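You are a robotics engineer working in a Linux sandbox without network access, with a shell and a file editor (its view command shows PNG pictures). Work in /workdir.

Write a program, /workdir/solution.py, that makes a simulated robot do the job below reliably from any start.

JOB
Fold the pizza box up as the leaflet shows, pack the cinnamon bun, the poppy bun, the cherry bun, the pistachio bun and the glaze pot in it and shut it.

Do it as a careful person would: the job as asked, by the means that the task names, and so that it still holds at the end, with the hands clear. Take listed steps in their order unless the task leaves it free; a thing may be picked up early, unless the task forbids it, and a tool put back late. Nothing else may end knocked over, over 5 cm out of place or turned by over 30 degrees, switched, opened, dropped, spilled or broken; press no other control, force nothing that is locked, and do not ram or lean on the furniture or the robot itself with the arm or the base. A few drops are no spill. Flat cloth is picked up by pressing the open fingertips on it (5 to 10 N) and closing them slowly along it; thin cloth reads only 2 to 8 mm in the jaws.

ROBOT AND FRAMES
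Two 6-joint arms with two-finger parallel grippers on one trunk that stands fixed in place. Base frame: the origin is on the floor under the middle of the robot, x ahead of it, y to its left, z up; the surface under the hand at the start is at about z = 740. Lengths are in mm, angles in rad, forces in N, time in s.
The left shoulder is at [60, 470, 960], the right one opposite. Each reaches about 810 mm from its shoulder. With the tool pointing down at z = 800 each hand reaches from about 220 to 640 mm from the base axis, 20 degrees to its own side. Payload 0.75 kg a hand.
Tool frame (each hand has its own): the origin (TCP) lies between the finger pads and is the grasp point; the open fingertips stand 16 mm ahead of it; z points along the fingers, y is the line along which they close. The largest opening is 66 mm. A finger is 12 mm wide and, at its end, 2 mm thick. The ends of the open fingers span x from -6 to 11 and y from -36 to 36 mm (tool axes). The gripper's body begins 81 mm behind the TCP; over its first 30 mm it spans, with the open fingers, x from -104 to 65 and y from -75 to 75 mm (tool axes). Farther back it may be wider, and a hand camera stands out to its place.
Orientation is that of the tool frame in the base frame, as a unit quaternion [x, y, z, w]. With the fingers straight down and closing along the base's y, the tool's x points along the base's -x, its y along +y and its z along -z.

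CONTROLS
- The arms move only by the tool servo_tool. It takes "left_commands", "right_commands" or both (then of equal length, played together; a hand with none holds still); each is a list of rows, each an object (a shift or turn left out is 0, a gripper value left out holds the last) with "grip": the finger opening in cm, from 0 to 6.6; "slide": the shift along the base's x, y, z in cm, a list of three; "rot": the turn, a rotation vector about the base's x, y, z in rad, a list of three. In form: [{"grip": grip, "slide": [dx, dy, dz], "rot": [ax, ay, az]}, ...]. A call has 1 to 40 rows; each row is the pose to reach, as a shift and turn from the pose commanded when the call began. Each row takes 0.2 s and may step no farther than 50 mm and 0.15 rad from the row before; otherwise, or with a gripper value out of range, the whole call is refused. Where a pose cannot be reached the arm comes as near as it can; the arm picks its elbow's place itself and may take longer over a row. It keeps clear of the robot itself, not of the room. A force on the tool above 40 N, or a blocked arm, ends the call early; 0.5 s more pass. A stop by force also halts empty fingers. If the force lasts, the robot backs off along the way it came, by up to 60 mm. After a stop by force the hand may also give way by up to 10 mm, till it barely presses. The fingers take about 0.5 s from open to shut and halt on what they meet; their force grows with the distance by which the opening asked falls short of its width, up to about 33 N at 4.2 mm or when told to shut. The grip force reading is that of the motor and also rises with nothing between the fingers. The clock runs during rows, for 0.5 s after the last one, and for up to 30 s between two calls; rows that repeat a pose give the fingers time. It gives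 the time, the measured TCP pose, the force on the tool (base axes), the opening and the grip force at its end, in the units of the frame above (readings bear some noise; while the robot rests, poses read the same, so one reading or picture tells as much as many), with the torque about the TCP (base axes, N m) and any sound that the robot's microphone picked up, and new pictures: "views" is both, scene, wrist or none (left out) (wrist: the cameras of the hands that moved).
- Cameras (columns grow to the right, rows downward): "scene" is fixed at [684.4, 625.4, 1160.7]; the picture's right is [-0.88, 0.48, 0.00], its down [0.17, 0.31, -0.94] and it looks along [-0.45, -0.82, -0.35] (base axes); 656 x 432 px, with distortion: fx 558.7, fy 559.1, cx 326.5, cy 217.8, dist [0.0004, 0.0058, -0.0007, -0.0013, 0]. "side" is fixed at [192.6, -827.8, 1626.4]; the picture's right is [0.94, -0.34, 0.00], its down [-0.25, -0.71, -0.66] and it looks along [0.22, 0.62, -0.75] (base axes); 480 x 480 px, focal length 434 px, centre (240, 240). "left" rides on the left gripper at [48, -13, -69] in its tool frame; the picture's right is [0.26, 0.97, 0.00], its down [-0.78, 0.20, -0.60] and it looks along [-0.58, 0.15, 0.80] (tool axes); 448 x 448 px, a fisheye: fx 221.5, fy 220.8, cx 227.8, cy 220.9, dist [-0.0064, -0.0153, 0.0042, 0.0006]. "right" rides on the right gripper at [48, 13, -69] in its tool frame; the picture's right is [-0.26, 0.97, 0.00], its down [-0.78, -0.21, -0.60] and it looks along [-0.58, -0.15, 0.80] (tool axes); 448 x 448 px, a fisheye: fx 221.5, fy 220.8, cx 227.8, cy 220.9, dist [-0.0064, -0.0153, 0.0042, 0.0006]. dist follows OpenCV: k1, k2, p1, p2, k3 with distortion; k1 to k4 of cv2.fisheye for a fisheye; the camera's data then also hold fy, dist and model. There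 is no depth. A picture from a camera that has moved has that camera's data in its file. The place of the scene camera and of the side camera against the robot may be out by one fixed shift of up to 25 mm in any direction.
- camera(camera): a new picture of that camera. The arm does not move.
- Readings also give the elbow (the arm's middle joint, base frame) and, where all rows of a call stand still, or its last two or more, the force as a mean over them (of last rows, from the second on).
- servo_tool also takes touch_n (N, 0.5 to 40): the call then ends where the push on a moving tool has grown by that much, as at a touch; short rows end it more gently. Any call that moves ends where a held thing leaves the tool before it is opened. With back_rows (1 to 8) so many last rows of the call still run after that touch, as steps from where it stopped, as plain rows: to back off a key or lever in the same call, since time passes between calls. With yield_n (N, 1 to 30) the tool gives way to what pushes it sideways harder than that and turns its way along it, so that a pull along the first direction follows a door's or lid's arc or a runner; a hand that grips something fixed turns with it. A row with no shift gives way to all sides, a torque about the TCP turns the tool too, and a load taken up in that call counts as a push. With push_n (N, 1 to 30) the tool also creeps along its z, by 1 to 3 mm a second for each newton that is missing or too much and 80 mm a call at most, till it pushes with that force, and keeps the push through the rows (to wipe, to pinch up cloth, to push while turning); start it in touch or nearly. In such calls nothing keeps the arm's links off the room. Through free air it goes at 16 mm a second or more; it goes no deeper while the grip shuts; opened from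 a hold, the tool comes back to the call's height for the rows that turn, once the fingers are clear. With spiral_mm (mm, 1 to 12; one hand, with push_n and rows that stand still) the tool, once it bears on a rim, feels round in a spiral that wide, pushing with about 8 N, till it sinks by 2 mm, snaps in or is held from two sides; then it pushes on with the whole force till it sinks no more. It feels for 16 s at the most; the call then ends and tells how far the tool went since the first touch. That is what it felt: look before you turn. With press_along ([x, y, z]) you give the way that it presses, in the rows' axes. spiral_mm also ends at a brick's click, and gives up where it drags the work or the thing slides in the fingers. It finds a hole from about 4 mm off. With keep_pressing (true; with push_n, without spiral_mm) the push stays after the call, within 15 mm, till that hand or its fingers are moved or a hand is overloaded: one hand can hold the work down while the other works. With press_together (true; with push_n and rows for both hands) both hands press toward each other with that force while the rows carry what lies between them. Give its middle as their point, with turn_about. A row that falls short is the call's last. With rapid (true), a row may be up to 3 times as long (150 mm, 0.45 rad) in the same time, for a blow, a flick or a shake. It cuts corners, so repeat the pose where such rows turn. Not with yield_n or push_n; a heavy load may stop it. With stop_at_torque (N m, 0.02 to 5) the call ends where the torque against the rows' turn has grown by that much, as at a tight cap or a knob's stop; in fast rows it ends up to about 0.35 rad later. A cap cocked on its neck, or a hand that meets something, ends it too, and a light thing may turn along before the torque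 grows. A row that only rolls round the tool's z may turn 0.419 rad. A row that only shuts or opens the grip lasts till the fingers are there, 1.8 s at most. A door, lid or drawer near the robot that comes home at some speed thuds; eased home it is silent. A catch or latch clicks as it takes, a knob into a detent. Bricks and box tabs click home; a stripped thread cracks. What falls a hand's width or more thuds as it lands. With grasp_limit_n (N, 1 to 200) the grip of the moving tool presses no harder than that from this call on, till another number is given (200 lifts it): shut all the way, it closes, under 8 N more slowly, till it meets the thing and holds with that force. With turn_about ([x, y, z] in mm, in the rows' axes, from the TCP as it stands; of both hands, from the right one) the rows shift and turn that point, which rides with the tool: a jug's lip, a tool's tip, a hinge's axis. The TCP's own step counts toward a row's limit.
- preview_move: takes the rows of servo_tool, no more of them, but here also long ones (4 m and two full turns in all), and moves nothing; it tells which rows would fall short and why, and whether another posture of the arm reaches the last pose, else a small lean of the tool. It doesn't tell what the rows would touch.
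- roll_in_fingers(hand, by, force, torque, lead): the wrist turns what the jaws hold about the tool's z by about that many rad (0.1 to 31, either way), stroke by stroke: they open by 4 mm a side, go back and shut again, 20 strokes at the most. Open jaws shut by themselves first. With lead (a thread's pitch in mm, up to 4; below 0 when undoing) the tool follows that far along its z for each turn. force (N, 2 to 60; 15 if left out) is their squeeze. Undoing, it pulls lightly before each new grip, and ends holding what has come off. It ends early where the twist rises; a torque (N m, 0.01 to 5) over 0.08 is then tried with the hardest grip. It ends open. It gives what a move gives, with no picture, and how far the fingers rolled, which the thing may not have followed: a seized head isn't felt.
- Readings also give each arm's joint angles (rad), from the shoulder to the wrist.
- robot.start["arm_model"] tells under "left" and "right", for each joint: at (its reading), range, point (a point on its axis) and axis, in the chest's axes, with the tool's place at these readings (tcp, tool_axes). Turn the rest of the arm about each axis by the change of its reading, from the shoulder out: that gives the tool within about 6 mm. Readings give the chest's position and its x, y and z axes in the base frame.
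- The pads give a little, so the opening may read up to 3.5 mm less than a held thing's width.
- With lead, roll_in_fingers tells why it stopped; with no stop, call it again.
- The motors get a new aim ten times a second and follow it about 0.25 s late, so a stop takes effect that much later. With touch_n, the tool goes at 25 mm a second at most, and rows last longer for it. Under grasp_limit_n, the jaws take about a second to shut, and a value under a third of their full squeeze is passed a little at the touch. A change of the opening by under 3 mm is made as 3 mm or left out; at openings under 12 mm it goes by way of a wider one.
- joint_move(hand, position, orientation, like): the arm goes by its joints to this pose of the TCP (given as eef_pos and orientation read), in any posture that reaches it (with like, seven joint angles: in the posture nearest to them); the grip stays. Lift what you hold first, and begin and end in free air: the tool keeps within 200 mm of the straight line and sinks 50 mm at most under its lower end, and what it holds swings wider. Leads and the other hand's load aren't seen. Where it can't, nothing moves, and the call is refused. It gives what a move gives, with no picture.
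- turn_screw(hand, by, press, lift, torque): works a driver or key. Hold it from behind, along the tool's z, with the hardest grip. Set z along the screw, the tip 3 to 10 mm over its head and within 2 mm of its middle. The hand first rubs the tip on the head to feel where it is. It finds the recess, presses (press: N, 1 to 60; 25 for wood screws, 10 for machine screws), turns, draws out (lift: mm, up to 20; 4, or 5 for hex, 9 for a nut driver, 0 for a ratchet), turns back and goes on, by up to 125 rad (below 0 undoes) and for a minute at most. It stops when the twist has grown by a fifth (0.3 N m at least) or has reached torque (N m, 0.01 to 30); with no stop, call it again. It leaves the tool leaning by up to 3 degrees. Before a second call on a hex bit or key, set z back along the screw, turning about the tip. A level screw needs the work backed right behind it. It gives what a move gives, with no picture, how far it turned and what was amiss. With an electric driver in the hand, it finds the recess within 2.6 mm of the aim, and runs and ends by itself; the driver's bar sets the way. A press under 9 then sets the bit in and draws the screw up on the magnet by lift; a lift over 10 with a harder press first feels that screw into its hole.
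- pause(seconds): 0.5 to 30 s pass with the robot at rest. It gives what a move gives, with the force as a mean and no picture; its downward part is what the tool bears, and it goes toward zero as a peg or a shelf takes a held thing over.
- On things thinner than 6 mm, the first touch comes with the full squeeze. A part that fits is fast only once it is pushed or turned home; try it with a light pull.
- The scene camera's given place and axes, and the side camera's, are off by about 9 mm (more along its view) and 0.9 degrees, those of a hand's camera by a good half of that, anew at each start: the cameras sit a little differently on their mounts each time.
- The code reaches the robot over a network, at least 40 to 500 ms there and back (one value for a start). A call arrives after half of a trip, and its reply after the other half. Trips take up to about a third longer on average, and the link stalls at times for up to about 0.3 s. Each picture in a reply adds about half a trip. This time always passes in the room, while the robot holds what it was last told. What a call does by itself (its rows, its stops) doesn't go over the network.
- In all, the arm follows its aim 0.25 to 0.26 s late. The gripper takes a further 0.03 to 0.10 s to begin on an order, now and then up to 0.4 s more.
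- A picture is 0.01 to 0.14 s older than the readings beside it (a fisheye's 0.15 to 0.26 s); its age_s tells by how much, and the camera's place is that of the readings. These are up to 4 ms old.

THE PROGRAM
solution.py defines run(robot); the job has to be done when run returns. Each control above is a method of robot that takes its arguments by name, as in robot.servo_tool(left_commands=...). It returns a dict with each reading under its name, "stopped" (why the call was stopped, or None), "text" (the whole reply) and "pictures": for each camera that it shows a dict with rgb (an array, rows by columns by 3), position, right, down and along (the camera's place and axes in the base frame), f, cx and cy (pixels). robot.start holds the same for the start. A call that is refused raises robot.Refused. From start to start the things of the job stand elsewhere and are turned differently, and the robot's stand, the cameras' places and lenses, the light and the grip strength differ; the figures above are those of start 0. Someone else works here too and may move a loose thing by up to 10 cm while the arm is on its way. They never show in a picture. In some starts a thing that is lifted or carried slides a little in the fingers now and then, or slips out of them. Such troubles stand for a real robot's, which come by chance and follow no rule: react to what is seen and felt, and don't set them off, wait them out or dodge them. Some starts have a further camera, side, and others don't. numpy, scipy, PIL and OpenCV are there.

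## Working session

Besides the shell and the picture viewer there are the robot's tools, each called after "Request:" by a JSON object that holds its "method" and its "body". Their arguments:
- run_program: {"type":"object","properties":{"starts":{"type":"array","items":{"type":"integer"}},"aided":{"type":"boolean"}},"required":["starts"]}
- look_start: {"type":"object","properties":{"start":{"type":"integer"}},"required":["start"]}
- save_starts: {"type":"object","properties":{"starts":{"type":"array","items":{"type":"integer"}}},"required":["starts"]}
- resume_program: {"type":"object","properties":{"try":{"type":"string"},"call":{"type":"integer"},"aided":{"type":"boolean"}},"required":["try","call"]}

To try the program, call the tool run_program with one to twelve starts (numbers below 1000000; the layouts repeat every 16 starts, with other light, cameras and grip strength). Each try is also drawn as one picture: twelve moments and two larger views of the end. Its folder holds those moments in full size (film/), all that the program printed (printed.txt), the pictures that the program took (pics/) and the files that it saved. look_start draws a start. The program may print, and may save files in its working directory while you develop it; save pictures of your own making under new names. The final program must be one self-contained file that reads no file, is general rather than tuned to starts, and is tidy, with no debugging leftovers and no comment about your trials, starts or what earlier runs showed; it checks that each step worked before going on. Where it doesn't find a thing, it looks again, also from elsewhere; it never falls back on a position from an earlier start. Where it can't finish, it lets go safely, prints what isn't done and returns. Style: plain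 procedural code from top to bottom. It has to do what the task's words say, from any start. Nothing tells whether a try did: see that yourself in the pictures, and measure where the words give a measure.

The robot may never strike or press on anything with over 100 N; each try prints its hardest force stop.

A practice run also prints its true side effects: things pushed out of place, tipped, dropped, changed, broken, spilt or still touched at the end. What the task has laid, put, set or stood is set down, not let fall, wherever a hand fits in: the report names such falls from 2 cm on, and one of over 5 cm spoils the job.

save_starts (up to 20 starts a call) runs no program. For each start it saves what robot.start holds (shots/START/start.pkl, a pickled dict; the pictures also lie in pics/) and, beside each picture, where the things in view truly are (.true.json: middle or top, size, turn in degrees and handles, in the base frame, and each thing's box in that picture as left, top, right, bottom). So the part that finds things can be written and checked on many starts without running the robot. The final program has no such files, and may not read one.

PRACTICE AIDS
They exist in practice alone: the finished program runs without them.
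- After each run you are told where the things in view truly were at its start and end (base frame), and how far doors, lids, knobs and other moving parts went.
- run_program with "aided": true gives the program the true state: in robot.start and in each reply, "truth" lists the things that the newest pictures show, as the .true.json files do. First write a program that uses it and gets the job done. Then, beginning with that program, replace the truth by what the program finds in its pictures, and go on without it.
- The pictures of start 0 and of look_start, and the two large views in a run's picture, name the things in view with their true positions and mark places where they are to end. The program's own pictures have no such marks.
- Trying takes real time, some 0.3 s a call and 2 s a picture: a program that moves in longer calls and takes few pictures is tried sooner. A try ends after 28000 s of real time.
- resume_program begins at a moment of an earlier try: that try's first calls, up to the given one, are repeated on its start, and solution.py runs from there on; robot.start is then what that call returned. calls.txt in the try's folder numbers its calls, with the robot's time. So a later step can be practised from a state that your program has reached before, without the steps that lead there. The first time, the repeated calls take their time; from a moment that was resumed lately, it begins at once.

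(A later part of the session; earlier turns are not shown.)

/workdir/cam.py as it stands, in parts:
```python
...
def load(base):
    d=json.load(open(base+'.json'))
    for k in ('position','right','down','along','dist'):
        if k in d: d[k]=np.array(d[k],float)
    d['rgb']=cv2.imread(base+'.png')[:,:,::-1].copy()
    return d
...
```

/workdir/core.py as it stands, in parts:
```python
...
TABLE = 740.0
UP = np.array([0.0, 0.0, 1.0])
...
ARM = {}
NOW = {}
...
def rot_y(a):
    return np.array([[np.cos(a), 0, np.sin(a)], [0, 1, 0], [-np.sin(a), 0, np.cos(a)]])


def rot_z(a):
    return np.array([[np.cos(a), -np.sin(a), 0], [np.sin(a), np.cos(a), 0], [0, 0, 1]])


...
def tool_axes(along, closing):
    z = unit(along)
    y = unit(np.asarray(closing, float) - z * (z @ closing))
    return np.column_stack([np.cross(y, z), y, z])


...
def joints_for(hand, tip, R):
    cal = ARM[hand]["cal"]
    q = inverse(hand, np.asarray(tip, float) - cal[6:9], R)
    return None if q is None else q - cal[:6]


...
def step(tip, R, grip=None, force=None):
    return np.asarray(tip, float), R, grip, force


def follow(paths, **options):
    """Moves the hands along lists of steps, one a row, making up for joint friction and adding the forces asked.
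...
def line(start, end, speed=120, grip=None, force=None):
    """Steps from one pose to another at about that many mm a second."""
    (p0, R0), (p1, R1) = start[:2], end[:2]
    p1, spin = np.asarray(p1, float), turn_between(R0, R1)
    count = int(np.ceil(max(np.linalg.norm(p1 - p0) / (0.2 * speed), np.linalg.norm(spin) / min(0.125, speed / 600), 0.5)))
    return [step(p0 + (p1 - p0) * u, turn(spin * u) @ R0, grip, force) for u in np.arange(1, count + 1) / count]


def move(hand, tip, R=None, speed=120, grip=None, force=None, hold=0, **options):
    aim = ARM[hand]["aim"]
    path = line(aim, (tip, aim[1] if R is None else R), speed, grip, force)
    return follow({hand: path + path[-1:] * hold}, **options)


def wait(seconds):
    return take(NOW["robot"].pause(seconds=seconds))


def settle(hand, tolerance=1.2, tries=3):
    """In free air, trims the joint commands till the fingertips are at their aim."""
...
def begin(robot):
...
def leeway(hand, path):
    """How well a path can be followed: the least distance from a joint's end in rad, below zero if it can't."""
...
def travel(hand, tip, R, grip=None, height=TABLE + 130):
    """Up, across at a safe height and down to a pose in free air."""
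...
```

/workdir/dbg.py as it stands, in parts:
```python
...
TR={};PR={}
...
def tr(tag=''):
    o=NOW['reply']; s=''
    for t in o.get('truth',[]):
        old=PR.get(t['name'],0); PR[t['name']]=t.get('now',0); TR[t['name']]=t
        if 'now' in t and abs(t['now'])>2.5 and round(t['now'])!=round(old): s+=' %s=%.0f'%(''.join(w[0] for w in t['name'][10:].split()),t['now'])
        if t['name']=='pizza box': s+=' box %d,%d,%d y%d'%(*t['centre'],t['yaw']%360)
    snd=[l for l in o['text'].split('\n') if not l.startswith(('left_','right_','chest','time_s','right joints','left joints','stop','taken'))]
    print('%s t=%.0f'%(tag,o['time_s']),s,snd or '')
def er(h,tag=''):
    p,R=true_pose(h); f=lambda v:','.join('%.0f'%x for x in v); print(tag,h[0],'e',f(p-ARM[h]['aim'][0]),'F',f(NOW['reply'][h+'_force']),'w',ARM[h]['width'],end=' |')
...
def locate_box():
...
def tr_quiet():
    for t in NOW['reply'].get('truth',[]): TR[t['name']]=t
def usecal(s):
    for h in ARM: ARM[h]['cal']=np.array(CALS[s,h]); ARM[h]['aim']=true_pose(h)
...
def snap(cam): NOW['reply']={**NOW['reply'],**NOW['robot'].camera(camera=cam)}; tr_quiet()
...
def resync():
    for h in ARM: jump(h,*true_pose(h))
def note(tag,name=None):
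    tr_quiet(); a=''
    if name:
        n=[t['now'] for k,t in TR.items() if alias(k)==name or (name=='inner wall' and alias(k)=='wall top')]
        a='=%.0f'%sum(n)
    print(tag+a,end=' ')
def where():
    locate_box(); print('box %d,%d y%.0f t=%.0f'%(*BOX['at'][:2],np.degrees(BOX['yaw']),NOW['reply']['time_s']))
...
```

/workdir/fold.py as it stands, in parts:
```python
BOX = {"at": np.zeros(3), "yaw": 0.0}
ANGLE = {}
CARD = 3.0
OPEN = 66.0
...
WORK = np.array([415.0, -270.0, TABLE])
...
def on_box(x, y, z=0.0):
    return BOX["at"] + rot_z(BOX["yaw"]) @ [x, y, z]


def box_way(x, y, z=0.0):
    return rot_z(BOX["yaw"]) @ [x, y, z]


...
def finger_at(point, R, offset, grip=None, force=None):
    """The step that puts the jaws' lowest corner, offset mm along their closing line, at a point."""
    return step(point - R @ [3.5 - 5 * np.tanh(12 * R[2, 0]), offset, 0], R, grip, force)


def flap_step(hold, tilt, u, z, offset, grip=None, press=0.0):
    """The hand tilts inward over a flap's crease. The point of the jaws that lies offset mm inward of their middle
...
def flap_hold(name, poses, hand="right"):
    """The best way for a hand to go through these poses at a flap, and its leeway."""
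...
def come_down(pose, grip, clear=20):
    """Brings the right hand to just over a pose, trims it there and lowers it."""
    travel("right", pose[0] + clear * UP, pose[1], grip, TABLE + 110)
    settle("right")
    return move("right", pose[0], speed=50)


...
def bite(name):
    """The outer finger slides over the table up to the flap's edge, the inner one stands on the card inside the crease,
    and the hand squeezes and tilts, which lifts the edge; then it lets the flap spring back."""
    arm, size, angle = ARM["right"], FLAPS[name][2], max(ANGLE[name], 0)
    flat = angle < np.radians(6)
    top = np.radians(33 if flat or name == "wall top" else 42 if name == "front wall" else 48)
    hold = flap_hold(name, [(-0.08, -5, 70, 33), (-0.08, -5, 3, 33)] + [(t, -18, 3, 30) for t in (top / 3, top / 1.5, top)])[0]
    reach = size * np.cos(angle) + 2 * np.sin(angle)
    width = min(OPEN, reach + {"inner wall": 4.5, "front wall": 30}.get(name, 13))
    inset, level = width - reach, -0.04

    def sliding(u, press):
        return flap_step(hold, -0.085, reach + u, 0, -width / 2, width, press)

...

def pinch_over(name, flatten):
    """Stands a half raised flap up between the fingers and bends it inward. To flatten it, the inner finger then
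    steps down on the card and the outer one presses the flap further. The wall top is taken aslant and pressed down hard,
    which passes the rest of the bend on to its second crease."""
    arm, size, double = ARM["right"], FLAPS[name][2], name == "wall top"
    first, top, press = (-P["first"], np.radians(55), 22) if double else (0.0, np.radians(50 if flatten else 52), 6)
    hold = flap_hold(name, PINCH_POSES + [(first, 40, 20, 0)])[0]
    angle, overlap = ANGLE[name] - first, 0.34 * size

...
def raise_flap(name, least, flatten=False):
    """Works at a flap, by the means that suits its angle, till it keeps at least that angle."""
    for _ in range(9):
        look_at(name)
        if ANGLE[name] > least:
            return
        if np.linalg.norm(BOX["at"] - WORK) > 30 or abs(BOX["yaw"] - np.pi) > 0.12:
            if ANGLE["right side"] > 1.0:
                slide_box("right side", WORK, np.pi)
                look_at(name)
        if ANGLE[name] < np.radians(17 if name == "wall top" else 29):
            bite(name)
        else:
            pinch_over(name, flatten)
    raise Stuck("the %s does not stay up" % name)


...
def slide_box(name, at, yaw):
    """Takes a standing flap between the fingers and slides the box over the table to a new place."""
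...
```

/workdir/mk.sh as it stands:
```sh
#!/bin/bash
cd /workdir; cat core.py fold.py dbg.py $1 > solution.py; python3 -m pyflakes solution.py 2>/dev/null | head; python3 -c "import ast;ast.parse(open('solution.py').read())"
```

View /workdir/runs/051_start3/film.png

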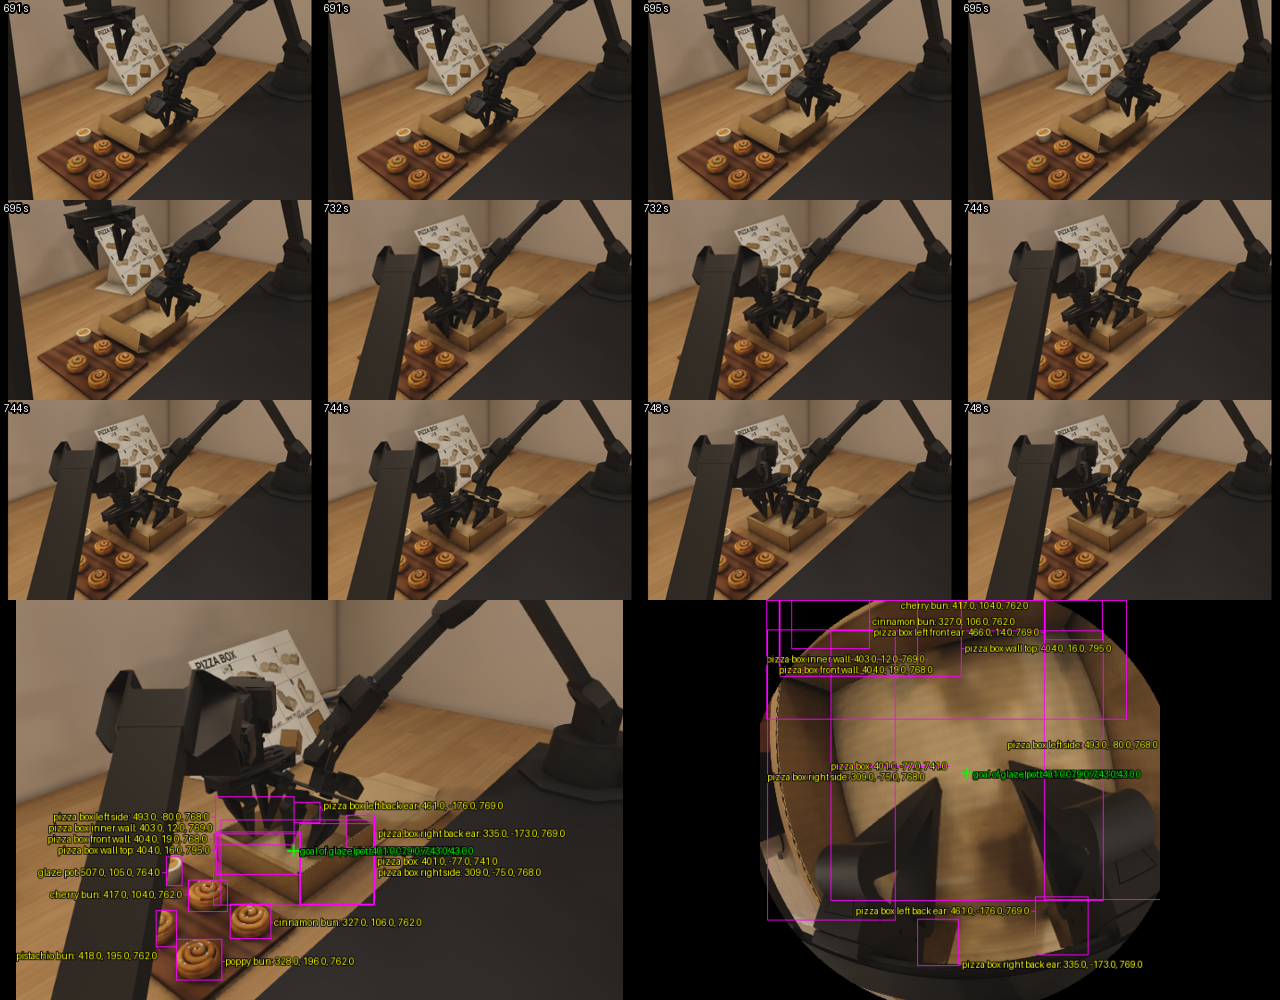

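```bash
cd /workdir && python3 - <<'E'
import re
s=open('fold.py').read(); o=open('runs/047_start3/solution.py').read()
def fn(t,name):
    m=re.search(r'^def %s\(.*?(?=^\S)'%name,t+'\nX',re.S|re.M); return m.group(0)
s=s.replace(fn(s,'pinch_over'),fn(o,'pinch_over'))
s=s.replace('33 if flat or name == "wall top" else','33 if flat else').replace('np.radians(17 if name == "wall top" else 29)','np.radians(29)')
s=s.replace('''        if np.linalg.norm(BOX["at"] - WORK) > 30 or abs(BOX["yaw"] - np.pi) > 0.12:
            if ANGLE["right side"] > 1.0:
                slide_box("right side", WORK, np.pi)''','''        if np.linalg.norm(BOX["at"] - WORK) > 45 or abs(BOX["yaw"] - np.pi) > 0.15:
            if ANGLE["right side"] > 1.0:
                slide_box("right side", WORK, np.pi)''')
open('fold.py','w').write(s)
E
sed -n '/^HALF/,/^def /p' fit0.py | head -30; sed -n '/^def pinch_over/,/^def raise_flap/p' fold.py; tail -12 runs/029_start3/solution.py; cut -c1-700 runs/029_start3/printed.txt | tail -12
```

```text
HALF=[(0,-206),(33,-206),(34,-209),(66,-209),(67,-206),(86,-206),(88.7,-156),(94,-152.5),(132.5,-152.5),(142.5,-133),(142.5,-94),(144.5,-93),(144.5,93),(142.5,94),(142.5,133),(132.5,152.5),(94,152.5),(87,156.5),(97,159.5),(107,168.5),(115,180.5),(131.5,206.5),(131.5,309.5),(87,326.5),(81.5,333.5),(70,377.7),(0,377.7)]
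CRE=[((91.5,-93),(91.5,93)),((0,96.5),(88,96.5)),((0,149.7),(86,149.7)),((0,333.4),(82,333.4)),((87,158),(87,328)),((0,-96.5),(30,-96.5)),((95,93.3),(140,93.3)),((95,-93.3),(140,-93.3)),((93,-148),(93,-98)),((93,148),(93,98)),((36,-89.8),(66,-89.8))]
def samples(step=7):
def pinch_over(name, flatten):
    """Stands a half raised flap upright between the fingers and bends it inward. To flatten it, the inner finger then
    steps down on the card and the outer one presses the flap further."""
    arm, size, angle = ARM["right"], FLAPS[name][2], ANGLE[name]
    hold = flap_hold(name, PINCH_POSES)[0]
    top, overlap = np.radians(50 if flatten else 55 if name == "wall top" else 52), 0.34 * size
    high = 0.9 * size + 2 - overlap
    low = np.clip(size * np.sin(angle) + 2 - overlap, CARD + 1, high)
    inner, outer = (low - 3) / np.tan(angle) - 2, size * np.cos(angle) + 2
    middle = (inner + outer) / 2
    come_down(flap_step(hold, 0, middle, low, 0), abs(outer - inner) + 16, overlap + 15)
    follow({"right": [flap_step(hold, 0, middle, low, 0, 0)] * 3
            + [flap_step(hold, 0, middle * (1 - u), low + (high - low) * u, 0, 0) for u in np.linspace(0, 1, 9)[1:]]
            + [flap_step(hold, 0, 0, high, 0, 0)] * 2 + [flap_step(hold, 0, 0, high - 2, 0, 0, 6)] * 2}, grasp_limit_n=200)
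    note("r%.1f" % arm["width"], name); ang(*FW[:3])
    radius = true_pose("right")[0][2] - TABLE - 1.5

    def pinched(t, press):
        return flap_step(hold, t, -radius * np.sin(t), 1.5 + radius * np.cos(t) + 4 * (name == "wall top") * min(1, t / 0.5), 0, 0, press)

    def anchored(t, w, grip, press):
        return flap_step(hold, t, 1.3 - radius / np.sin(top), CARD, w / 2, grip, press)
    if not 0.8 < arm["width"] < 4:
        move("right", arm["aim"][0], grip=OPEN, hold=3)
    elif follow({"right": [pinched(t, 6) for t in np.linspace(0, top, 10)] + [pinched(top, 6)]}) and flatten:
        note("o", name)
        gap = (radius * np.cos(top) - 1.5) / np.sin(top)
        follow({"right": [anchored(top, gap + 3, gap, 10)] * 3 + [anchored(top, w, w - 3, 15) for w in np.linspace(gap, 7, 6)] + [anchored(top, 7, 4, 15)] * 2})
        wait(5); note("f", name)
        follow({"right": [anchored(top - 0.5 * w / OPEN, w, w, 7) for w in np.arange(12, OPEN + 1, 6)]})
    else:
        wait(7); note("o", name); ang(*FW[:3])
        follow({"right": [pinched(t, 2) for t in np.linspace(tilt_at(name), 0.1, 7)]})
        move("right", arm["aim"][0], grip=30, hold=3)
    move("right", arm["aim"][0] - 60 * arm["aim"][1][:, 2])


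def raise_flap(name, least, flatten=False):
def run(robot):
    begin(robot); usecal(which()); locate_box()
    drag_box(np.array([415,-280,TABLE])); where()
    raise_flap('inner wall',np.radians(74),True); where()
    for n,a,f in (('flap',62,False),('right wing',86,True),('left wing',86,True),('right side',62,False),('left side',62,False)):
        try: raise_flap(n,np.radians(a),f)
        except Stuck as e: print(e)
        where()
    slide_box('inner wall',WORK,np.pi); where()
    for c,n in (((-1,-1),'left front ear'),((1,-1),'right front ear'),((1,1),'right back ear'),((-1,1),'left back ear')):
        look_at(n); fold_ear(c)
    look('','side')
t-16=25 | f 25 c-10 t-5=80 | f 45 | f 45 r2.0=89 o=135 | f 70 box 421,-271 y177 t=228
| rw 1 c-7 t-17=1 | rw 1 c-2 t-15=1 | rw 1 c-1 t-17=1 | rw 1 c-0 t-6=52 | rw 30 | rw 30 r2.0=88 o=140 f=163 | rw 88 box 427,-273 y179 t=376
| lw 1 c0 SHORT ['stopped in row 13 (right hand): the held thing left the tool; the commanded pose is now the measured one']
t-15=24 | lw 24 c-10 t-6=80 | lw 45 r2.0=90 o=137 SHORT ['stopped in row 11 (right hand): the held thing left the tool; the commanded pose is now the measured one']
f=146 | lw 82 r2.0=90 o=138 f=156 | lw 88 box 390,-265 y174 t=476
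| rs 1 c-0 t-2=59 SHORT ['stopped in row 1 (right hand): the held thing left the tool; the commanded pose is now the measured one']
| rs 27 | rs 27 c-7 t-2=89 | rs 44 r2.0=90 o=136 | rs 71 box 427,-274 y177 t=567
| ls 1 c-0 SHORT ['stopped in row 13 (right hand): the held thing left the tool; the commanded pose is now the measured one']
t-14=22 | ls 22 c-2 t-7=73 | ls 40 r2.0=89 o=135 | ls 70 box 401,-273 y176 t=642
box 410,-273 y179 t=655
| lfe -0 SHORT ['stopped in row 20 (right hand): the held thing left the tool; the commanded pose is now the measured one']
ear | rfe -1 ear | rbe -1 ear | lbe -1 ear  t=726  box 415,-275,741 y179 lbe=69 ls=70 rbe=67 llw=88 rs=70 lfe=65 rlw=87 
```

```bash
cd /workdir && cat > tmp/r.py <<'E'
def run(robot):
    begin(robot); usecal(3); resync(); snap('scene'); snap('right'); locate_box(); where()
    travel('left',np.array([330,250,TABLE+200]),tool_axes(-UP,(0,1,0)))
    move('right',ARM['right']['aim'][0]+100*UP)
    WORK[:2]=(410,-160)
    for n,a in (('flap',88),('right wing',90),('left wing',90)):
        try: raise_flap(n,np.radians(a),True)
        except Stuck as e: print(e)
        where()
    slide_box('right side',np.array([400,-65,TABLE]),np.pi); where()
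    snap('scene')
E
sed -i 's/; ang(\*FW\[:3\])//' fold.py; ./mk.sh tmp/r.py
```

```text
(no output)
```

Request:
{"method": "resume_program", "body": {"try": "051_start3", "call": 337, "aided": true}}

```text
start 3: the program ran to its end; ended at 1181 s after 189 calls; force stops 0; side effects: none; picture: runs/052_start3/film.png
truly, at the start (base frame, mm): pizza box middle [392.0, -210.0, 741.0], turned -167.0 degrees; cinnamon bun middle [327.0, 106.0, 762.0]; pizza box inside top [392.0, -212.0, 743.0], turned -167.0 degrees; poppy bun middle [328.0, 196.0, 762.0]; cherry bun middle [418.0, 105.0, 762.0]; pistachio bun middle [418.0, 195.0, 762.0]; glaze pot middle [507.0, 105.0, 764.0], turned -90.0 degrees; dark serving board middle [418.0, 150.0, 745.0], turned -90.0 degrees; pizza box right side middle [277.0, -237.0, 741.0], turned to 0.0 degrees (shut 90.0, open 0.0); pizza box right front ear middle [249.0, -118.0, 741.0], turned to -0.0 degrees (shut 90.0, open 0.0); pizza box inner wall middle [350.0, -33.0, 741.0], turned to 0.0 degrees (shut 90.0, open 0.0); pizza box front wall middle [364.0, -90.0, 741.0], turned to -0.0 degrees (shut 90.0, open 0.0); pizza box wall top middle [357.0, -61.0, 741.0], turned to -0.0 degrees (shut 90.0, open 0.0); pizza box right back ear middle [305.0, -357.0, 741.0], turned to 0.0 degrees (shut 90.0, open 0.0); pizza box left front ear middle [479.0, -64.0, 741.0], turned to -0.0 degrees (shut 90.0, open 0.0); pizza box left side middle [507.0, -183.0, 741.0], turned to 0.0 degrees (shut 90.0, open 0.0)
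truly, at the end (base frame, mm): pizza box middle [400.0, -68.0, 742.0], turned 179.0 degrees; cinnamon bun middle [327.0, 106.0, 762.0]; pizza box inside top [400.0, -70.0, 743.0], turned 179.0 degrees; poppy bun middle [328.0, 196.0, 762.0]; cherry bun middle [417.0, 104.0, 762.0]; pistachio bun middle [418.0, 195.0, 762.0]; glaze pot middle [507.0, 105.0, 764.0], turned -90.0 degrees; pizza box right side middle [308.0, -65.0, 768.0], turned to 88.8 degrees (shut 90.0, open 0.0); pizza box right front ear middle [340.0, 27.0, 769.0], turned to 89.6 degrees (shut 90.0, open 0.0); pizza box right back ear middle [335.0, -163.0, 769.0], turned to 82.5 degrees (shut 90.0, open 0.0); pizza box wall top middle [403.0, 26.0, 795.0], turned to 82.3 degrees (shut 90.0, open 0.0); pizza box inner wall middle [403.0, 22.0, 769.0], turned to 96.9 degrees (shut 90.0, open 0.0); pizza box front wall middle [403.0, 29.0, 768.0], turned to 89.5 degrees (shut 90.0, open 0.0); pizza box back wall middle [397.0, -191.0, 742.0], turned to -0.0 degrees (shut 90.0, open 0.0); pizza box left front ear middle [466.0, 24.0, 769.0], turned to 89.6 degrees (shut 90.0, open 0.0); pizza box left side middle [492.0, -70.0, 768.0], turned to 88.8 degrees (shut 90.0, open 0.0)
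truly, parts that move: pizza box right side turns from 90 (shut) to 0 (open) degrees: 0 at the start, 0 to 91.5 on the way, 88.8 at the end; pizza box right front ear turns from 90 (shut) to 0 (open) degrees: -0 at the start, -0 to 98.9 on the way, 89.6 at the end; pizza box inner wall turns from 90 (shut) to 0 (open) degrees: 0 at the start, 0 to 108.7 on the way, 96.9 at the end; pizza box front wall turns from 90 (shut) to 0 (open) degrees: -0 at the start, -0 to 90.4 on the way, 89.5 at the end; pizza box wall top turns from 90 (shut) to 0 (open) degrees: -0 at the start, -0 to 98.5 on the way, 82.3 at the end; pizza box right back ear turns from 90 (shut) to 0 (open) degrees: 0 at the start, 0 to 82.8 on the way, 82.5 at the end; pizza box left front ear turns from 90 (shut) to 0 (open) degrees: -0 at the start, -0 to 93.7 on the way, 89.6 at the end; pizza box left side turns from 90 (shut) to 0 (open) degrees: 0 at the start, 0 to 90.1 on the way, 88.8 at the end
box 401,-77 y178 t=750
| f 0 | f 0 g0.4 c-1 g-0.0 t-15=17 | f 16 c-1 t-1=82 | f 46 r2.0=89 o=140 f=164 | f 97 box 424,-126 y177 t=867
| rw 0 g0.1 g1.4 c0 g0.3 t-11=37 | rw 20 | rw 20 c-4 t0=85 | rw 48 r2.0=89 o=140 f=162 | rw 96 box 423,-162 y180 t=973
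| lw 1 g0.7 c0 g-0.2 t-15=0 | lw 0 g0.8 c-0 g0.5 t-13=0 | lw 0 g0.9 c-1 g0.4 t-12=0 | lw 0 g-0.1 g0.8 c-1 g0.4 t-13=0 | lw 0 g1.8 c-10 g0.4 t-5=35 | lw 16 c-1 t-5=69 | lw 36 r2.2=88 o=140 f=165 | lw 98 box 392,-157 y171 t=1168
box 400,-68 y179 t=1180
```

```bash
cd /workdir && ls shots/0 shots/0/pics; python3 - <<'E'
import json,glob
for s in range(16):
    T={}
    for f in glob.glob(f'shots/{s}/pics/*.true.json'):
        d=json.load(open(f)); 
        for t in (d if isinstance(d,list) else d.get('things',d.get('truth',[]))): T[t['name']]=t
    if s==0:
        for k in ('cinnamon bun','glaze pot','dark serving board'): print(T[k])
    print(s,' '.join('%s(%d,%d)'%(k[:3],*T[k]['centre'][:2]) for k in ('cinnamon bun','poppy bun','cherry bun','pistachio bun','glaze pot','dark serving board') if k in T),T['dark serving board']['yaw'],[round(v) for k in ('cinnamon bun','poppy bun','cherry bun','pistachio bun','glaze pot') if k in T for v in T[k]['size'][::2]], len(glob.glob(f'shots/{s}/pics/*side.png')))
E
```

```text
shots/0:
pics
start.pkl

shots/0/pics:
000_left.json
000_left.png
000_left.true.json
000_right.json
000_right.png
000_right.true.json
000_scene.json
000_scene.png
000_scene.true.json
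000_side.json
000_side.png
000_side.true.json
{'name': 'cinnamon bun', 'centre': [328.0, 72.0, 762.0], 'corners': [[307.0, 55.0, 761.0], [345.0, 50.0, 761.0], [350.0, 88.0, 761.0], [312.0, 93.0, 761.0]], 'top_z': 778.0, 'box': [156, 88, 194, 124]}
{'name': 'glaze pot', 'centre': [495.0, 140.0, 764.0], 'size': [43.0, 43.0, 29.0], 'yaw': -68.0, 'tilt': 0, 'foot_top_z': [750.0, 779.0], 'box': [189, 190, 212, 214]}
{'name': 'dark serving board', 'centre': [394.0, 148.0, 745.0], 'size': [180.0, 270.0, 10.0], 'yaw': -68.0, 'tilt': 0, 'foot_top_z': [740.0, 750.0], 'box': [133, 65, 272, 218]}Traceback (most recent call last):
  File "<stdin>", line 9, in <module>
KeyError: 'size'
```

```bash
cd /workdir && python3 - <<'E'
import json,glob,pickle
import numpy as np
ALL={}
for s in range(16):
    T={}
    for f in glob.glob(f'shots/{s}/pics/*.true.json'):
        d=json.load(open(f)); 
        for t in (d if isinstance(d,list) else d.get('things',d.get('truth',[]))): T[t['name']]=t
    ALL[s]=T
    print(s,' '.join('%s(%d,%d)'%(k[:3],*T[k]['centre'][:2]) for k in ('cinnamon bun','poppy bun','cherry bun','pistachio bun','glaze pot','dark serving board') if k in T),T['dark serving board']['yaw'],[int(T[k]['top_z']) for k in T if k.endswith(' bun')],[round(np.linalg.norm(np.subtract(*T[k]['corners'][0:3:2]))) for k in T if k.endswith(' bun')], len(glob.glob(f'shots/{s}/pics/*side.png')))
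pickle.dump(ALL,open('tmp/truth16.pkl','wb'))
E
```

```text
0 cin(328,72) pop(294,155) che(412,106) pis(377,189) gla(495,140) dar(394,148) -68.0 [778, 778, 779, 778] [54, 55, 54, 55] 1
1 cin(338,108) pop(342,198) che(428,104) pis(432,194) gla(518,101) dar(430,149) -92.0 [778, 778, 779, 778] [54, 55, 53, 55] 1
2 cin(394,164) pop(398,254) che(484,160) pis(488,249) gla(573,156) dar(486,205) -93.0 [778, 778, 779, 778] [54, 54, 54, 55] 1
3 cin(327,106) pop(328,196) che(418,105) pis(418,195) gla(507,105) dar(418,150) -90.0 [778, 778, 779, 778] [54, 54, 54, 54] 1
4 cin(387,153) pop(383,243) che(477,157) pis(472,247) gla(567,161) dar(474,202) -87.0 [778, 778, 779, 778] [55, 54, 54, 54] 1
5 cin(429,176) pop(411,264) che(517,193) pis(499,281) gla(605,212) dar(508,238) -78.0 [778, 778, 779, 778] [54, 54, 54, 54] 1
6 cin(427,35) pop(398,120) che(512,63) pis(483,148) gla(597,92) dar(498,106) -71.0 [778, 778, 779, 778] [54, 54, 55, 54] 1
7 cin(379,77) pop(376,167) che(470,81) pis(465,170) gla(559,85) dar(467,126) -87.0 [778, 778, 779, 778] [54, 54, 55, 54] 1Traceback (most recent call last):
  File "<stdin>", line 10, in <module>
KeyError: 'dark serving board'
```

```bash
cd /workdir && python3 - <<'E'
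import json,glob,pickle
import numpy as np
ALL={}
for s in range(16):
    T={}
    for f in glob.glob(f'shots/{s}/pics/*.true.json'):
        d=json.load(open(f)); 
        for t in (d if isinstance(d,list) else d.get('things',d.get('truth',[]))): T[t['name']]=t
    ALL[s]=T
    if s>7: print(s,' '.join('%s(%d,%d)'%(k[:3],*T[k]['centre'][:2]) for k in T if not k.startswith('pizza')),[(k,T[k]['yaw'],T[k]['size']) for k in T if 'board' in k or 'plate' in k or 'tray' in k],[round(np.linalg.norm(np.subtract(*T[k]['corners'][0:3:2]))) for k in T if k.endswith(' bun')], len(glob.glob(f'shots/{s}/pics/*side.png')))
pickle.dump(ALL,open('tmp/truth16.pkl','wb'))
from PIL import Image
M=Image.new('RGB',(4*400,4*264))
for s in range(16): M.paste(Image.open(f'shots/{s}/pics/000_scene.png').convert('RGB').resize((400,264)),(s%4*400,s//4*264))
M.save('tmp/a.png')
E
```

```text
8 cin(318,96) pop(318,186) che(408,97) pis(407,186) gla(498,97) [] [54, 54, 54, 54] 1
9 cin(403,127) pop(416,216) che(492,115) pis(504,203) gla(581,102) dar(498,159) [('dark serving board', -98.0, [180.0, 270.0, 10.0])] [55, 54, 54, 53] 1
10 cin(355,35) pop(362,125) che(445,28) pis(451,118) gla(535,22) dar(448,73) [('dark serving board', -94.0, [180.0, 270.0, 10.0])] [54, 54, 54, 54] 1
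11 cin(324,124) pop(312,213) che(414,137) pis(400,225) gla(502,150) dar(407,181) dar(675,440) [('dark serving board', -82.0, [180.0, 270.0, 10.0])] [53, 54, 54, 54] 1
12 cin(420,111) pop(392,196) che(506,139) pis(477,224) gla(591,168) dar(491,182) [('dark serving board', -71.0, [180.0, 270.0, 10.0])] [53, 54, 53, 54] 1
13 cin(333,192) pop(327,281) che(423,197) pis(416,287) gla(512,203) dar(420,242) dar(675,490) [('dark serving board', -86.0, [180.0, 270.0, 10.0])] [54, 54, 53, 54] 1
14 cin(327,14) pop(319,103) che(417,21) pis(409,110) gla(506,28) [] [54, 54, 54, 55] 1
15 cin(348,98) pop(345,188) che(439,102) pis(435,191) gla(528,106) dar(436,147) [('dark serving board', -88.0, [180.0, 270.0, 10.0])] [54, 54, 55, 54] 1
```

View /workdir/tmp/a.png

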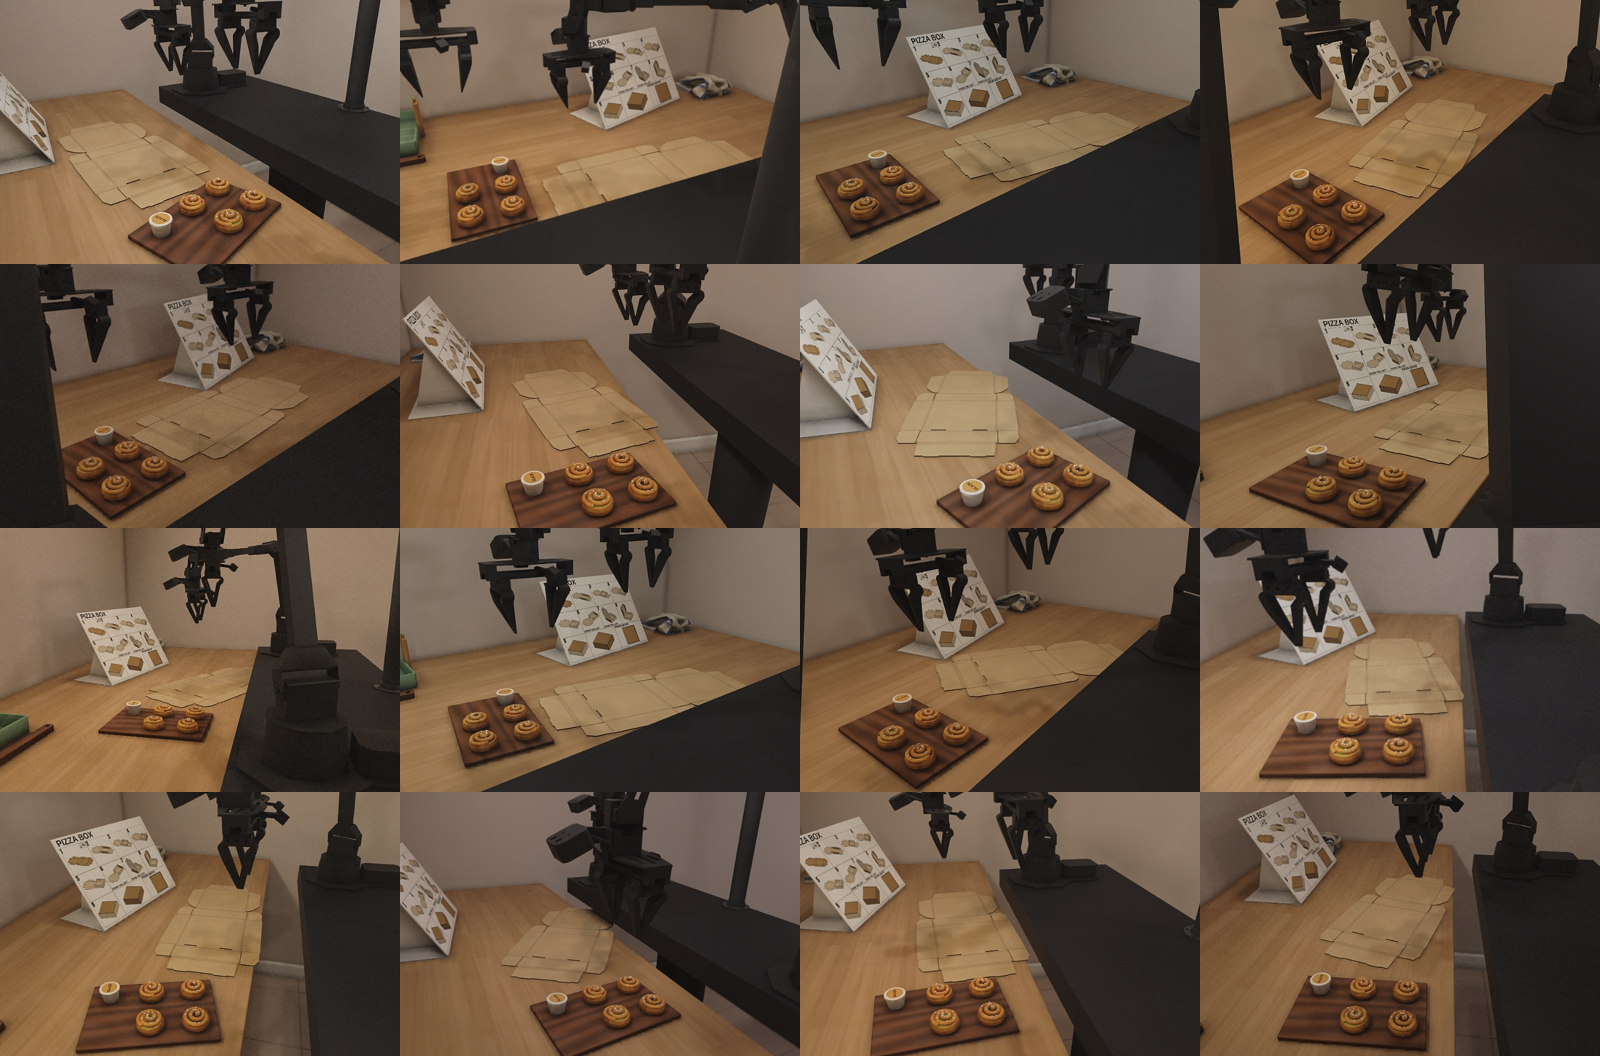

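```bash
cd /workdir
cat > pack.py <<'E'


THINGS = []
BUN, POT = 27.5, 21.5
SLOTS = [(41.0 * sx, 2 + 41.0 * sy) for sy in (1, -1) for sx in (-1, 1)]
MIDDLE = (0.0, 2.0)
SOFT_GRIP = 4.5


def hand_points(width):
    """Points all over the outside of a hand, in tool axes from its fingertips."""
    fingers = [(x, s * (width / 2 + y), -d) for d in range(0, 81, 5) for s in (1, -1)
               for x in np.linspace(-1.5 - 0.49 * d, 8.5 + 0.2 * d, 3) for y in (0, 2 + 0.364 * d)]
    rail = [(x, y, -89) for x in (-20, 20) for y in range(-77, 78, 7)]
    camera = [(x, y, -84) for x in range(40, 65, 6) for y in (-30, 0, 30)]
    back = [(x, y, -110) for x in range(-106, -40, 6) for y in (-25, 25)]
    return np.array(fingers + rail + camera + back, float)


def clearance(points, rounds):
    """How far points keep from the box's walls and from round things given as (middle of the top, radius)."""
    x, y, z = ((points - BOX["at"]) @ rot_z(BOX["yaw"])).T
    walls = np.maximum(np.abs(np.maximum(np.abs(x) - 91.5, np.abs(y - 1) - 92)) - 2, z - 56)
    front = np.max([np.abs(x) - 93, np.abs(y + 93) - 5, z - 57], axis=0)
    lid = np.max([np.abs(x) - 90, 156 - y, y - 336, z - 47], axis=0)
    others = [np.maximum(np.linalg.norm(points[:, :2] - top[:2], axis=1) - radius, points[:, 2] - top[2]) for top, radius in rounds]
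    return np.min([walls, front, lid] + others)


def round_grasp(foot, heading, lean):
    """The pose in which the pads meet a round thing 15 mm over its foot."""
    R = tool_axes(-UP, (np.cos(heading), np.sin(heading), 0)) @ rot_y(lean)
    return foot + 15 * UP + R @ [-3.5, 0, 9], R


LEANS = (0.0, -0.15, 0.15, -0.3, 0.3, -0.42, 0.42)
HEADINGS = np.radians(np.arange(0, 360, 15))


def rate_grasps(foot, width, rounds):
    """For each hand and lean, how well the best heading suits a round thing that stands there, and that heading."""
    body, rated = hand_points(width), {}
    for lean in LEANS:
        poses = [round_grasp(foot, heading, lean) for heading in HEADINGS]
        room = [min(clearance(tip + body @ R.T, rounds) - 1, 6) / 60 for tip, R in poses]
        for hand in ARM:
            rates = [min(free, leeway(hand, [(tip, R), (tip + 75 * UP, R)])) for free, (tip, R) in zip(room, poses)]
            turns = [abs(joints_for(hand, *pose)[5]) if rate > -1 else 0 for rate, pose in zip(rates, poses)]
            best = np.argmax(np.array(rates) - 0.004 * np.array(turns))
            rated[hand, lean] = rates[best], HEADINGS[best]
    return rated


def best_carry(pick, place):
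    """The rating, hand, lean and two headings of the best way from one rated place to another."""
    return max((min(pick[key][0], place[key][0]) - 0.03 * abs(key[1]) + 0.001 * (key[0] == "left"),) + key + (pick[key][1], place[key][1])
               for key in pick)


def slot_foot(slot):
    return on_box(*slot, CARD)


def rate_pick(thing):
    return rate_grasps(thing["foot"], OPEN, [(other["foot"] + 29 * UP, other["radius"]) for other in THINGS if other is not thing])


def rate_place(slot):
    others = [(slot_foot(other) + 29 * UP, BUN) for other in SLOTS if other != slot]
    return rate_grasps(slot_foot(slot), 2 * (POT if slot == MIDDLE else BUN) + 7, others)


def carry(thing, slot, hand, lean, pick_heading, place_heading):
    arm, width = ARM[hand], 2 * thing["radius"]
    tip, R = round_grasp(thing["foot"], pick_heading, lean)
    travel(hand, tip + 45 * UP, R, OPEN, TABLE + 100)
    settle(hand)
    move(hand, tip, speed=60)
    follow({hand: [step(tip, R, 0)] * 12}, grasp_limit_n=SOFT_GRIP)
    note("w%.1f g%.1f" % (arm["width"], NOW["reply"][hand + "_gripper_force"]))
    lifted = tip + (TABLE + 66 - thing["foot"][2]) * UP
    goal, R_goal = round_grasp(slot_foot(slot), place_heading, lean)
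    over = np.r_[goal[:2], lifted[2]]
    ok = follow({hand: line((tip, R), (lifted, R), 70) + line((lifted, R), (over, R_goal), 110)}, carrying=True)
    settle(hand)
    note("w%.1f" % arm["width"])
    move(hand, goal + 8 * UP, speed=60)
    move(hand, goal - 0.5 * UP, speed=20, hold=1); er(hand)
    follow({hand: [step(*arm["aim"], min(width + 7, OPEN))] * 4})
    move(hand, over, speed=90)


def lid_point(back, lid, s, d):
    """The point s mm along the lid and d mm off its inner face, at these angles of the back wall and the lid."""
    total = back + lid
    return on_box(0, 96.5 + 53.2 * np.cos(back) + s * np.cos(total) - d * np.sin(total),
                  1.5 + 53.2 * np.sin(back) + s * np.sin(total) + d * np.cos(total))


def hold_front():
    arm = ARM["left"]
    hold = flap_hold("front wall", [(0, -3, 100, 0), (0, -3, 36, 0)], "left")[0]
    travel("left", *flap_step(hold, 0, -3.4, 75, 0)[:2], 30, TABLE + 110)
    settle("left")
    follow({"left": line(arm["aim"], flap_step(hold, 0, -3.4, 37, 0), 60) + [flap_step(hold, 0, -3.4, 37, 0, 0)] * 5
            + [flap_step(hold, 0, -3.4, 37, 0, 0, 5)] * 2}, grasp_limit_n=20)


def lift_lid():
    """Takes the flap between the fingers and swings the lid and the back wall half way up."""
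    flap = ANGLE["flap"]

    def plan(flip, lean):
        path = []
        for back in np.radians(np.arange(0, 53, 4)):
            tilt = flap - np.pi / 2 + 0.85 * back
            R = tool_axes(box_way(0, np.sin(tilt), -np.cos(tilt)), box_way(0, flip)) @ rot_y(lean)
            path.append(finger_at(lid_point(back, 0, 183.7, 0) - 26 * box_way(0, np.sin(tilt), -np.cos(tilt)), R, 0, 0))
        return min(leeway("right", path), 0.12) - 0.15 * abs(lean), path
    path = max((plan(flip, lean) for flip in (1, -1) for lean in (0, -0.2, 0.2)), key=lambda rated: rated[0])[1]
    come_down(path[0], 36, 35)
    follow({"right": path[:1] * 4 + path}, grasp_limit_n=200); tr('lift')
    wait(4)
    follow({"right": path[::-1][:6]})
    move("right", ARM["right"]["aim"][0], grip=30, hold=3)
    move("right", ARM["right"]["aim"][0] - 45 * ARM["right"]["aim"][1][:, 2]); tr('let go')


def lid_push(total, gap=0.0, press=0.0, behind=0.0):
    """The closed fingers stand against the outside of the lid near its end; back wall and lid make that angle together."""
    tilt = np.interp(total, np.radians((30, 90, 180)), np.radians((50, 35, 15)))
    R = tool_axes(box_way(0, -np.sin(tilt), -np.cos(tilt)), box_way(1, 0))
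    R = R if R[:, 0] @ box_way(0, -1) > 0 else R @ rot_z(np.pi)
    back = min(total, np.pi / 2 - behind)
    way = max(total, np.pi / 2 - tilt + 0.19)
    point = lid_point(back, total - back, 183.7, -1.5 - gap) - 20 * box_way(0, np.cos(way), np.sin(way))
    corner = np.interp(total + tilt, np.radians((170, 190)), (8.5, -1.5))
    return step(point - corner * R[:, 0], R, 0, -press * UP)


def shut_lid():
    start = ANGLE["back wall"] + ANGLE["lid"]
    tip, R = lid_push(start, 10)[:2]
    behind = tip + box_way(0, 45, 0)
    travel("right", behind, R, 0, behind[2] + 90)
    move("right", tip, speed=60); tr('under')
    follow({"right": [lid_push(t) for t in np.linspace(start, np.radians(110), 24)]}); tr('110')
    follow({"left": [step(*ARM["left"]["aim"], 30)] * 3})
    move("left", ARM["left"]["aim"][0] + 35 * UP)
    move("left", ARM["left"]["aim"][0] + box_way(0, -110, 20))
    for a in range(110, 180, 10):
        follow({"right": [lid_push(t, press=6 * (a > 165)) for t in np.radians(np.linspace(a, a + 10, 5)[1:])]}); er('right'); tr(str(a + 10))
    follow({"right": [lid_push(np.pi, press=15)] * 3}); er('right'); tr('press')
    wait(6)
    move("right", ARM["right"]["aim"][0] + 120 * UP, speed=50); tr('off')
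E
cat > mk.sh <<'E'
#!/bin/bash
cd /workdir; cat core.py fold.py pack.py dbg.py $1 > solution.py; python3 -m pyflakes solution.py 2>/dev/null | head; python3 -c "import ast;ast.parse(open('solution.py').read())"
E
cat >> dbg.py <<'E'
def true_things():
    tr_quiet(); THINGS[:]=[{'foot':np.array([*TR[k]['centre'][:2],TABLE+10]),'radius':POT if 'pot' in k else BUN} for k in ('cinnamon bun','poppy bun','cherry bun','pistachio bun','glaze pot')]
E
cat > tmp/r.py <<'E'
from itertools import permutations
def run(robot):
    begin(robot); usecal(3); resync(); snap('left'); snap('scene'); snap('right'); locate_box(); where(); true_things()
    travel('right',np.array([330,-330,TABLE+200]),tool_axes(-UP,(0,1,0)))
    picks=[rate_pick(t) for t in THINGS]; places={s:rate_place(s) for s in SLOTS+[MIDDLE]}
    order=max(permutations(SLOTS),key=lambda o:sorted(best_carry(p,places[s])[0] for p,s in zip(picks,o)))
    last='left'
    for t,p,s in zip(THINGS,picks,list(order)+[MIDDLE]):
        b=best_carry(p,places[s]); print(s,'%.3f %s %.2f %.1f %.1f'%b,end=' ')
        if b[1]!=last: travel(last,np.array([330,330 if last=='left' else -330,TABLE+200]),tool_axes(-UP,(0,1,0)))
        last=b[1]
        carry(t,s,*b[1:]); t['foot']=slot_foot(s); print(t['foot'])
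    travel(last,np.array([330,330 if last=='left' else -330,TABLE+200]),tool_axes(-UP,(0,1,0)))
    snap('scene')
E
./mk.sh tmp/r.py; tail -3 runs/052_start3/calls.txt
cat > tmp/t2.py <<'E'
import sys,time,pickle; sys.path.insert(0,'.')
from solution import *
ALL=pickle.load(open('tmp/truth16.pkl','rb'))
for h in ('left','right'): ARM[h]={'cal':np.zeros(15)}
for s in range(16):
    T=ALL[s]; THINGS[:]=[{'foot':np.array([*T[k]['centre'][:2],TABLE+10]),'radius':POT if 'pot' in k else BUN} for k in ('cinnamon bun','poppy bun','cherry bun','pistachio bun','glaze pot')]
    a,b=THINGS[0]['foot'],THINGS[4]['foot']; x=max(a[0]+45,330); y=np.interp(x+90*np.sign(a[1]-b[1]),(a[0],b[0]),(a[1],b[1]))-45-98-25
    BOX['at']=np.array([x,y,TABLE]); BOX['yaw']=np.pi; t0=time.time()
    picks=[rate_pick(t) for t in THINGS]; places={s:rate_place(s) for s in SLOTS+[MIDDLE]}
    order=max(permutations(SLOTS),key=lambda o:sorted(best_carry(p,places[s])[0] for p,s in zip(picks,o)))
    print(s,'%d,%d'%(x,y),' | '.join('%.3f %s %.2f'%(best_carry(p,places[s])[:3]) for p,s in zip(picks,list(order)+[MIDDLE])),'%.1fs'%(time.time()-t0))
E
python3 tmp/t2.py
```

```text
524 1178.6 s servo_tool
525 1180.1 s servo_tool
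526 1180.4 s camera
0 373,-96 0.079 right -0.42 | 0.015 right -0.42 | -0.015 right 0.42 | -0.020 left -0.42 | -0.056 left -0.42 0.4s
1 383,-65 0.071 right -0.42 | -0.007 left 0.42 | -0.020 left 0.42 | 0.021 left 0.00 | -0.030 left -0.30 0.4s
2 439,-10 -0.012 left 0.42 | -0.007 left 0.42 | 0.002 left 0.42 | 0.021 left 0.00 | 0.001 left -0.15 0.3s
3 372,-62 0.071 right -0.42 | -0.007 left 0.42 | 0.002 left 0.42 | 0.021 left 0.00 | -0.029 left -0.15 0.4s
4 432,-15 0.005 left 0.42 | -0.007 left 0.42 | 0.002 left 0.42 | 0.021 left 0.00 | 0.002 left -0.15 0.3s
5 474,8 -0.059 left 0.42 | -0.007 left 0.42 | 0.002 left 0.42 | 0.021 left 0.00 | -0.030 left -0.30 0.3s
6 472,-133 0.079 right -0.42 | -0.058 right 0.42 | -0.999 left 0.00 | -0.087 left -0.42 | -0.999 left 0.00 0.3s
7 424,-91 0.071 right -0.42 | -0.023 left -0.42 | -0.101 right 0.42 | -0.022 left -0.30 | -0.074 left 0.42 0.3s
8 363,-72 0.046 right 0.30 | 0.002 left 0.42 | 0.031 right -0.42 | 0.021 left 0.00 | -0.030 left -0.30 0.4s
9 448,-59 -0.158 right 0.42 | -0.050 left 0.42 | -0.023 left -0.42 | -0.020 left -0.42 | -0.056 left -0.42 0.3s
10 400,-142 0.073 right 0.15 | 0.018 right -0.42 | 0.079 right -0.42 | -0.023 left -0.42 | -0.094 right 0.42 0.3s
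11 369,-44 0.079 right -0.42 | 0.050 left -0.42 | 0.034 left 0.30 | 0.082 left 0.15 | 0.002 left -0.15 0.4s
12 465,-57 -0.086 right 0.42 | -0.050 left 0.42 | -0.023 left -0.42 | -0.020 left -0.42 | -0.074 left 0.42 0.3s
13 378,24 0.072 left -0.42 | 0.074 left 0.15 | 0.082 left 0.15 | 0.082 left 0.15 | 0.002 left -0.15 0.4s
14 372,-154 0.073 right 0.15 | 0.044 right -0.42 | 0.073 right 0.15 | -0.023 left -0.42 | -0.057 right -0.42 0.3s
15 393,-70 0.071 right -0.42 | -0.020 left 0.42 | -0.022 left -0.30 | 0.021 left 0.00 | -0.030 left -0.30 0.3s
```

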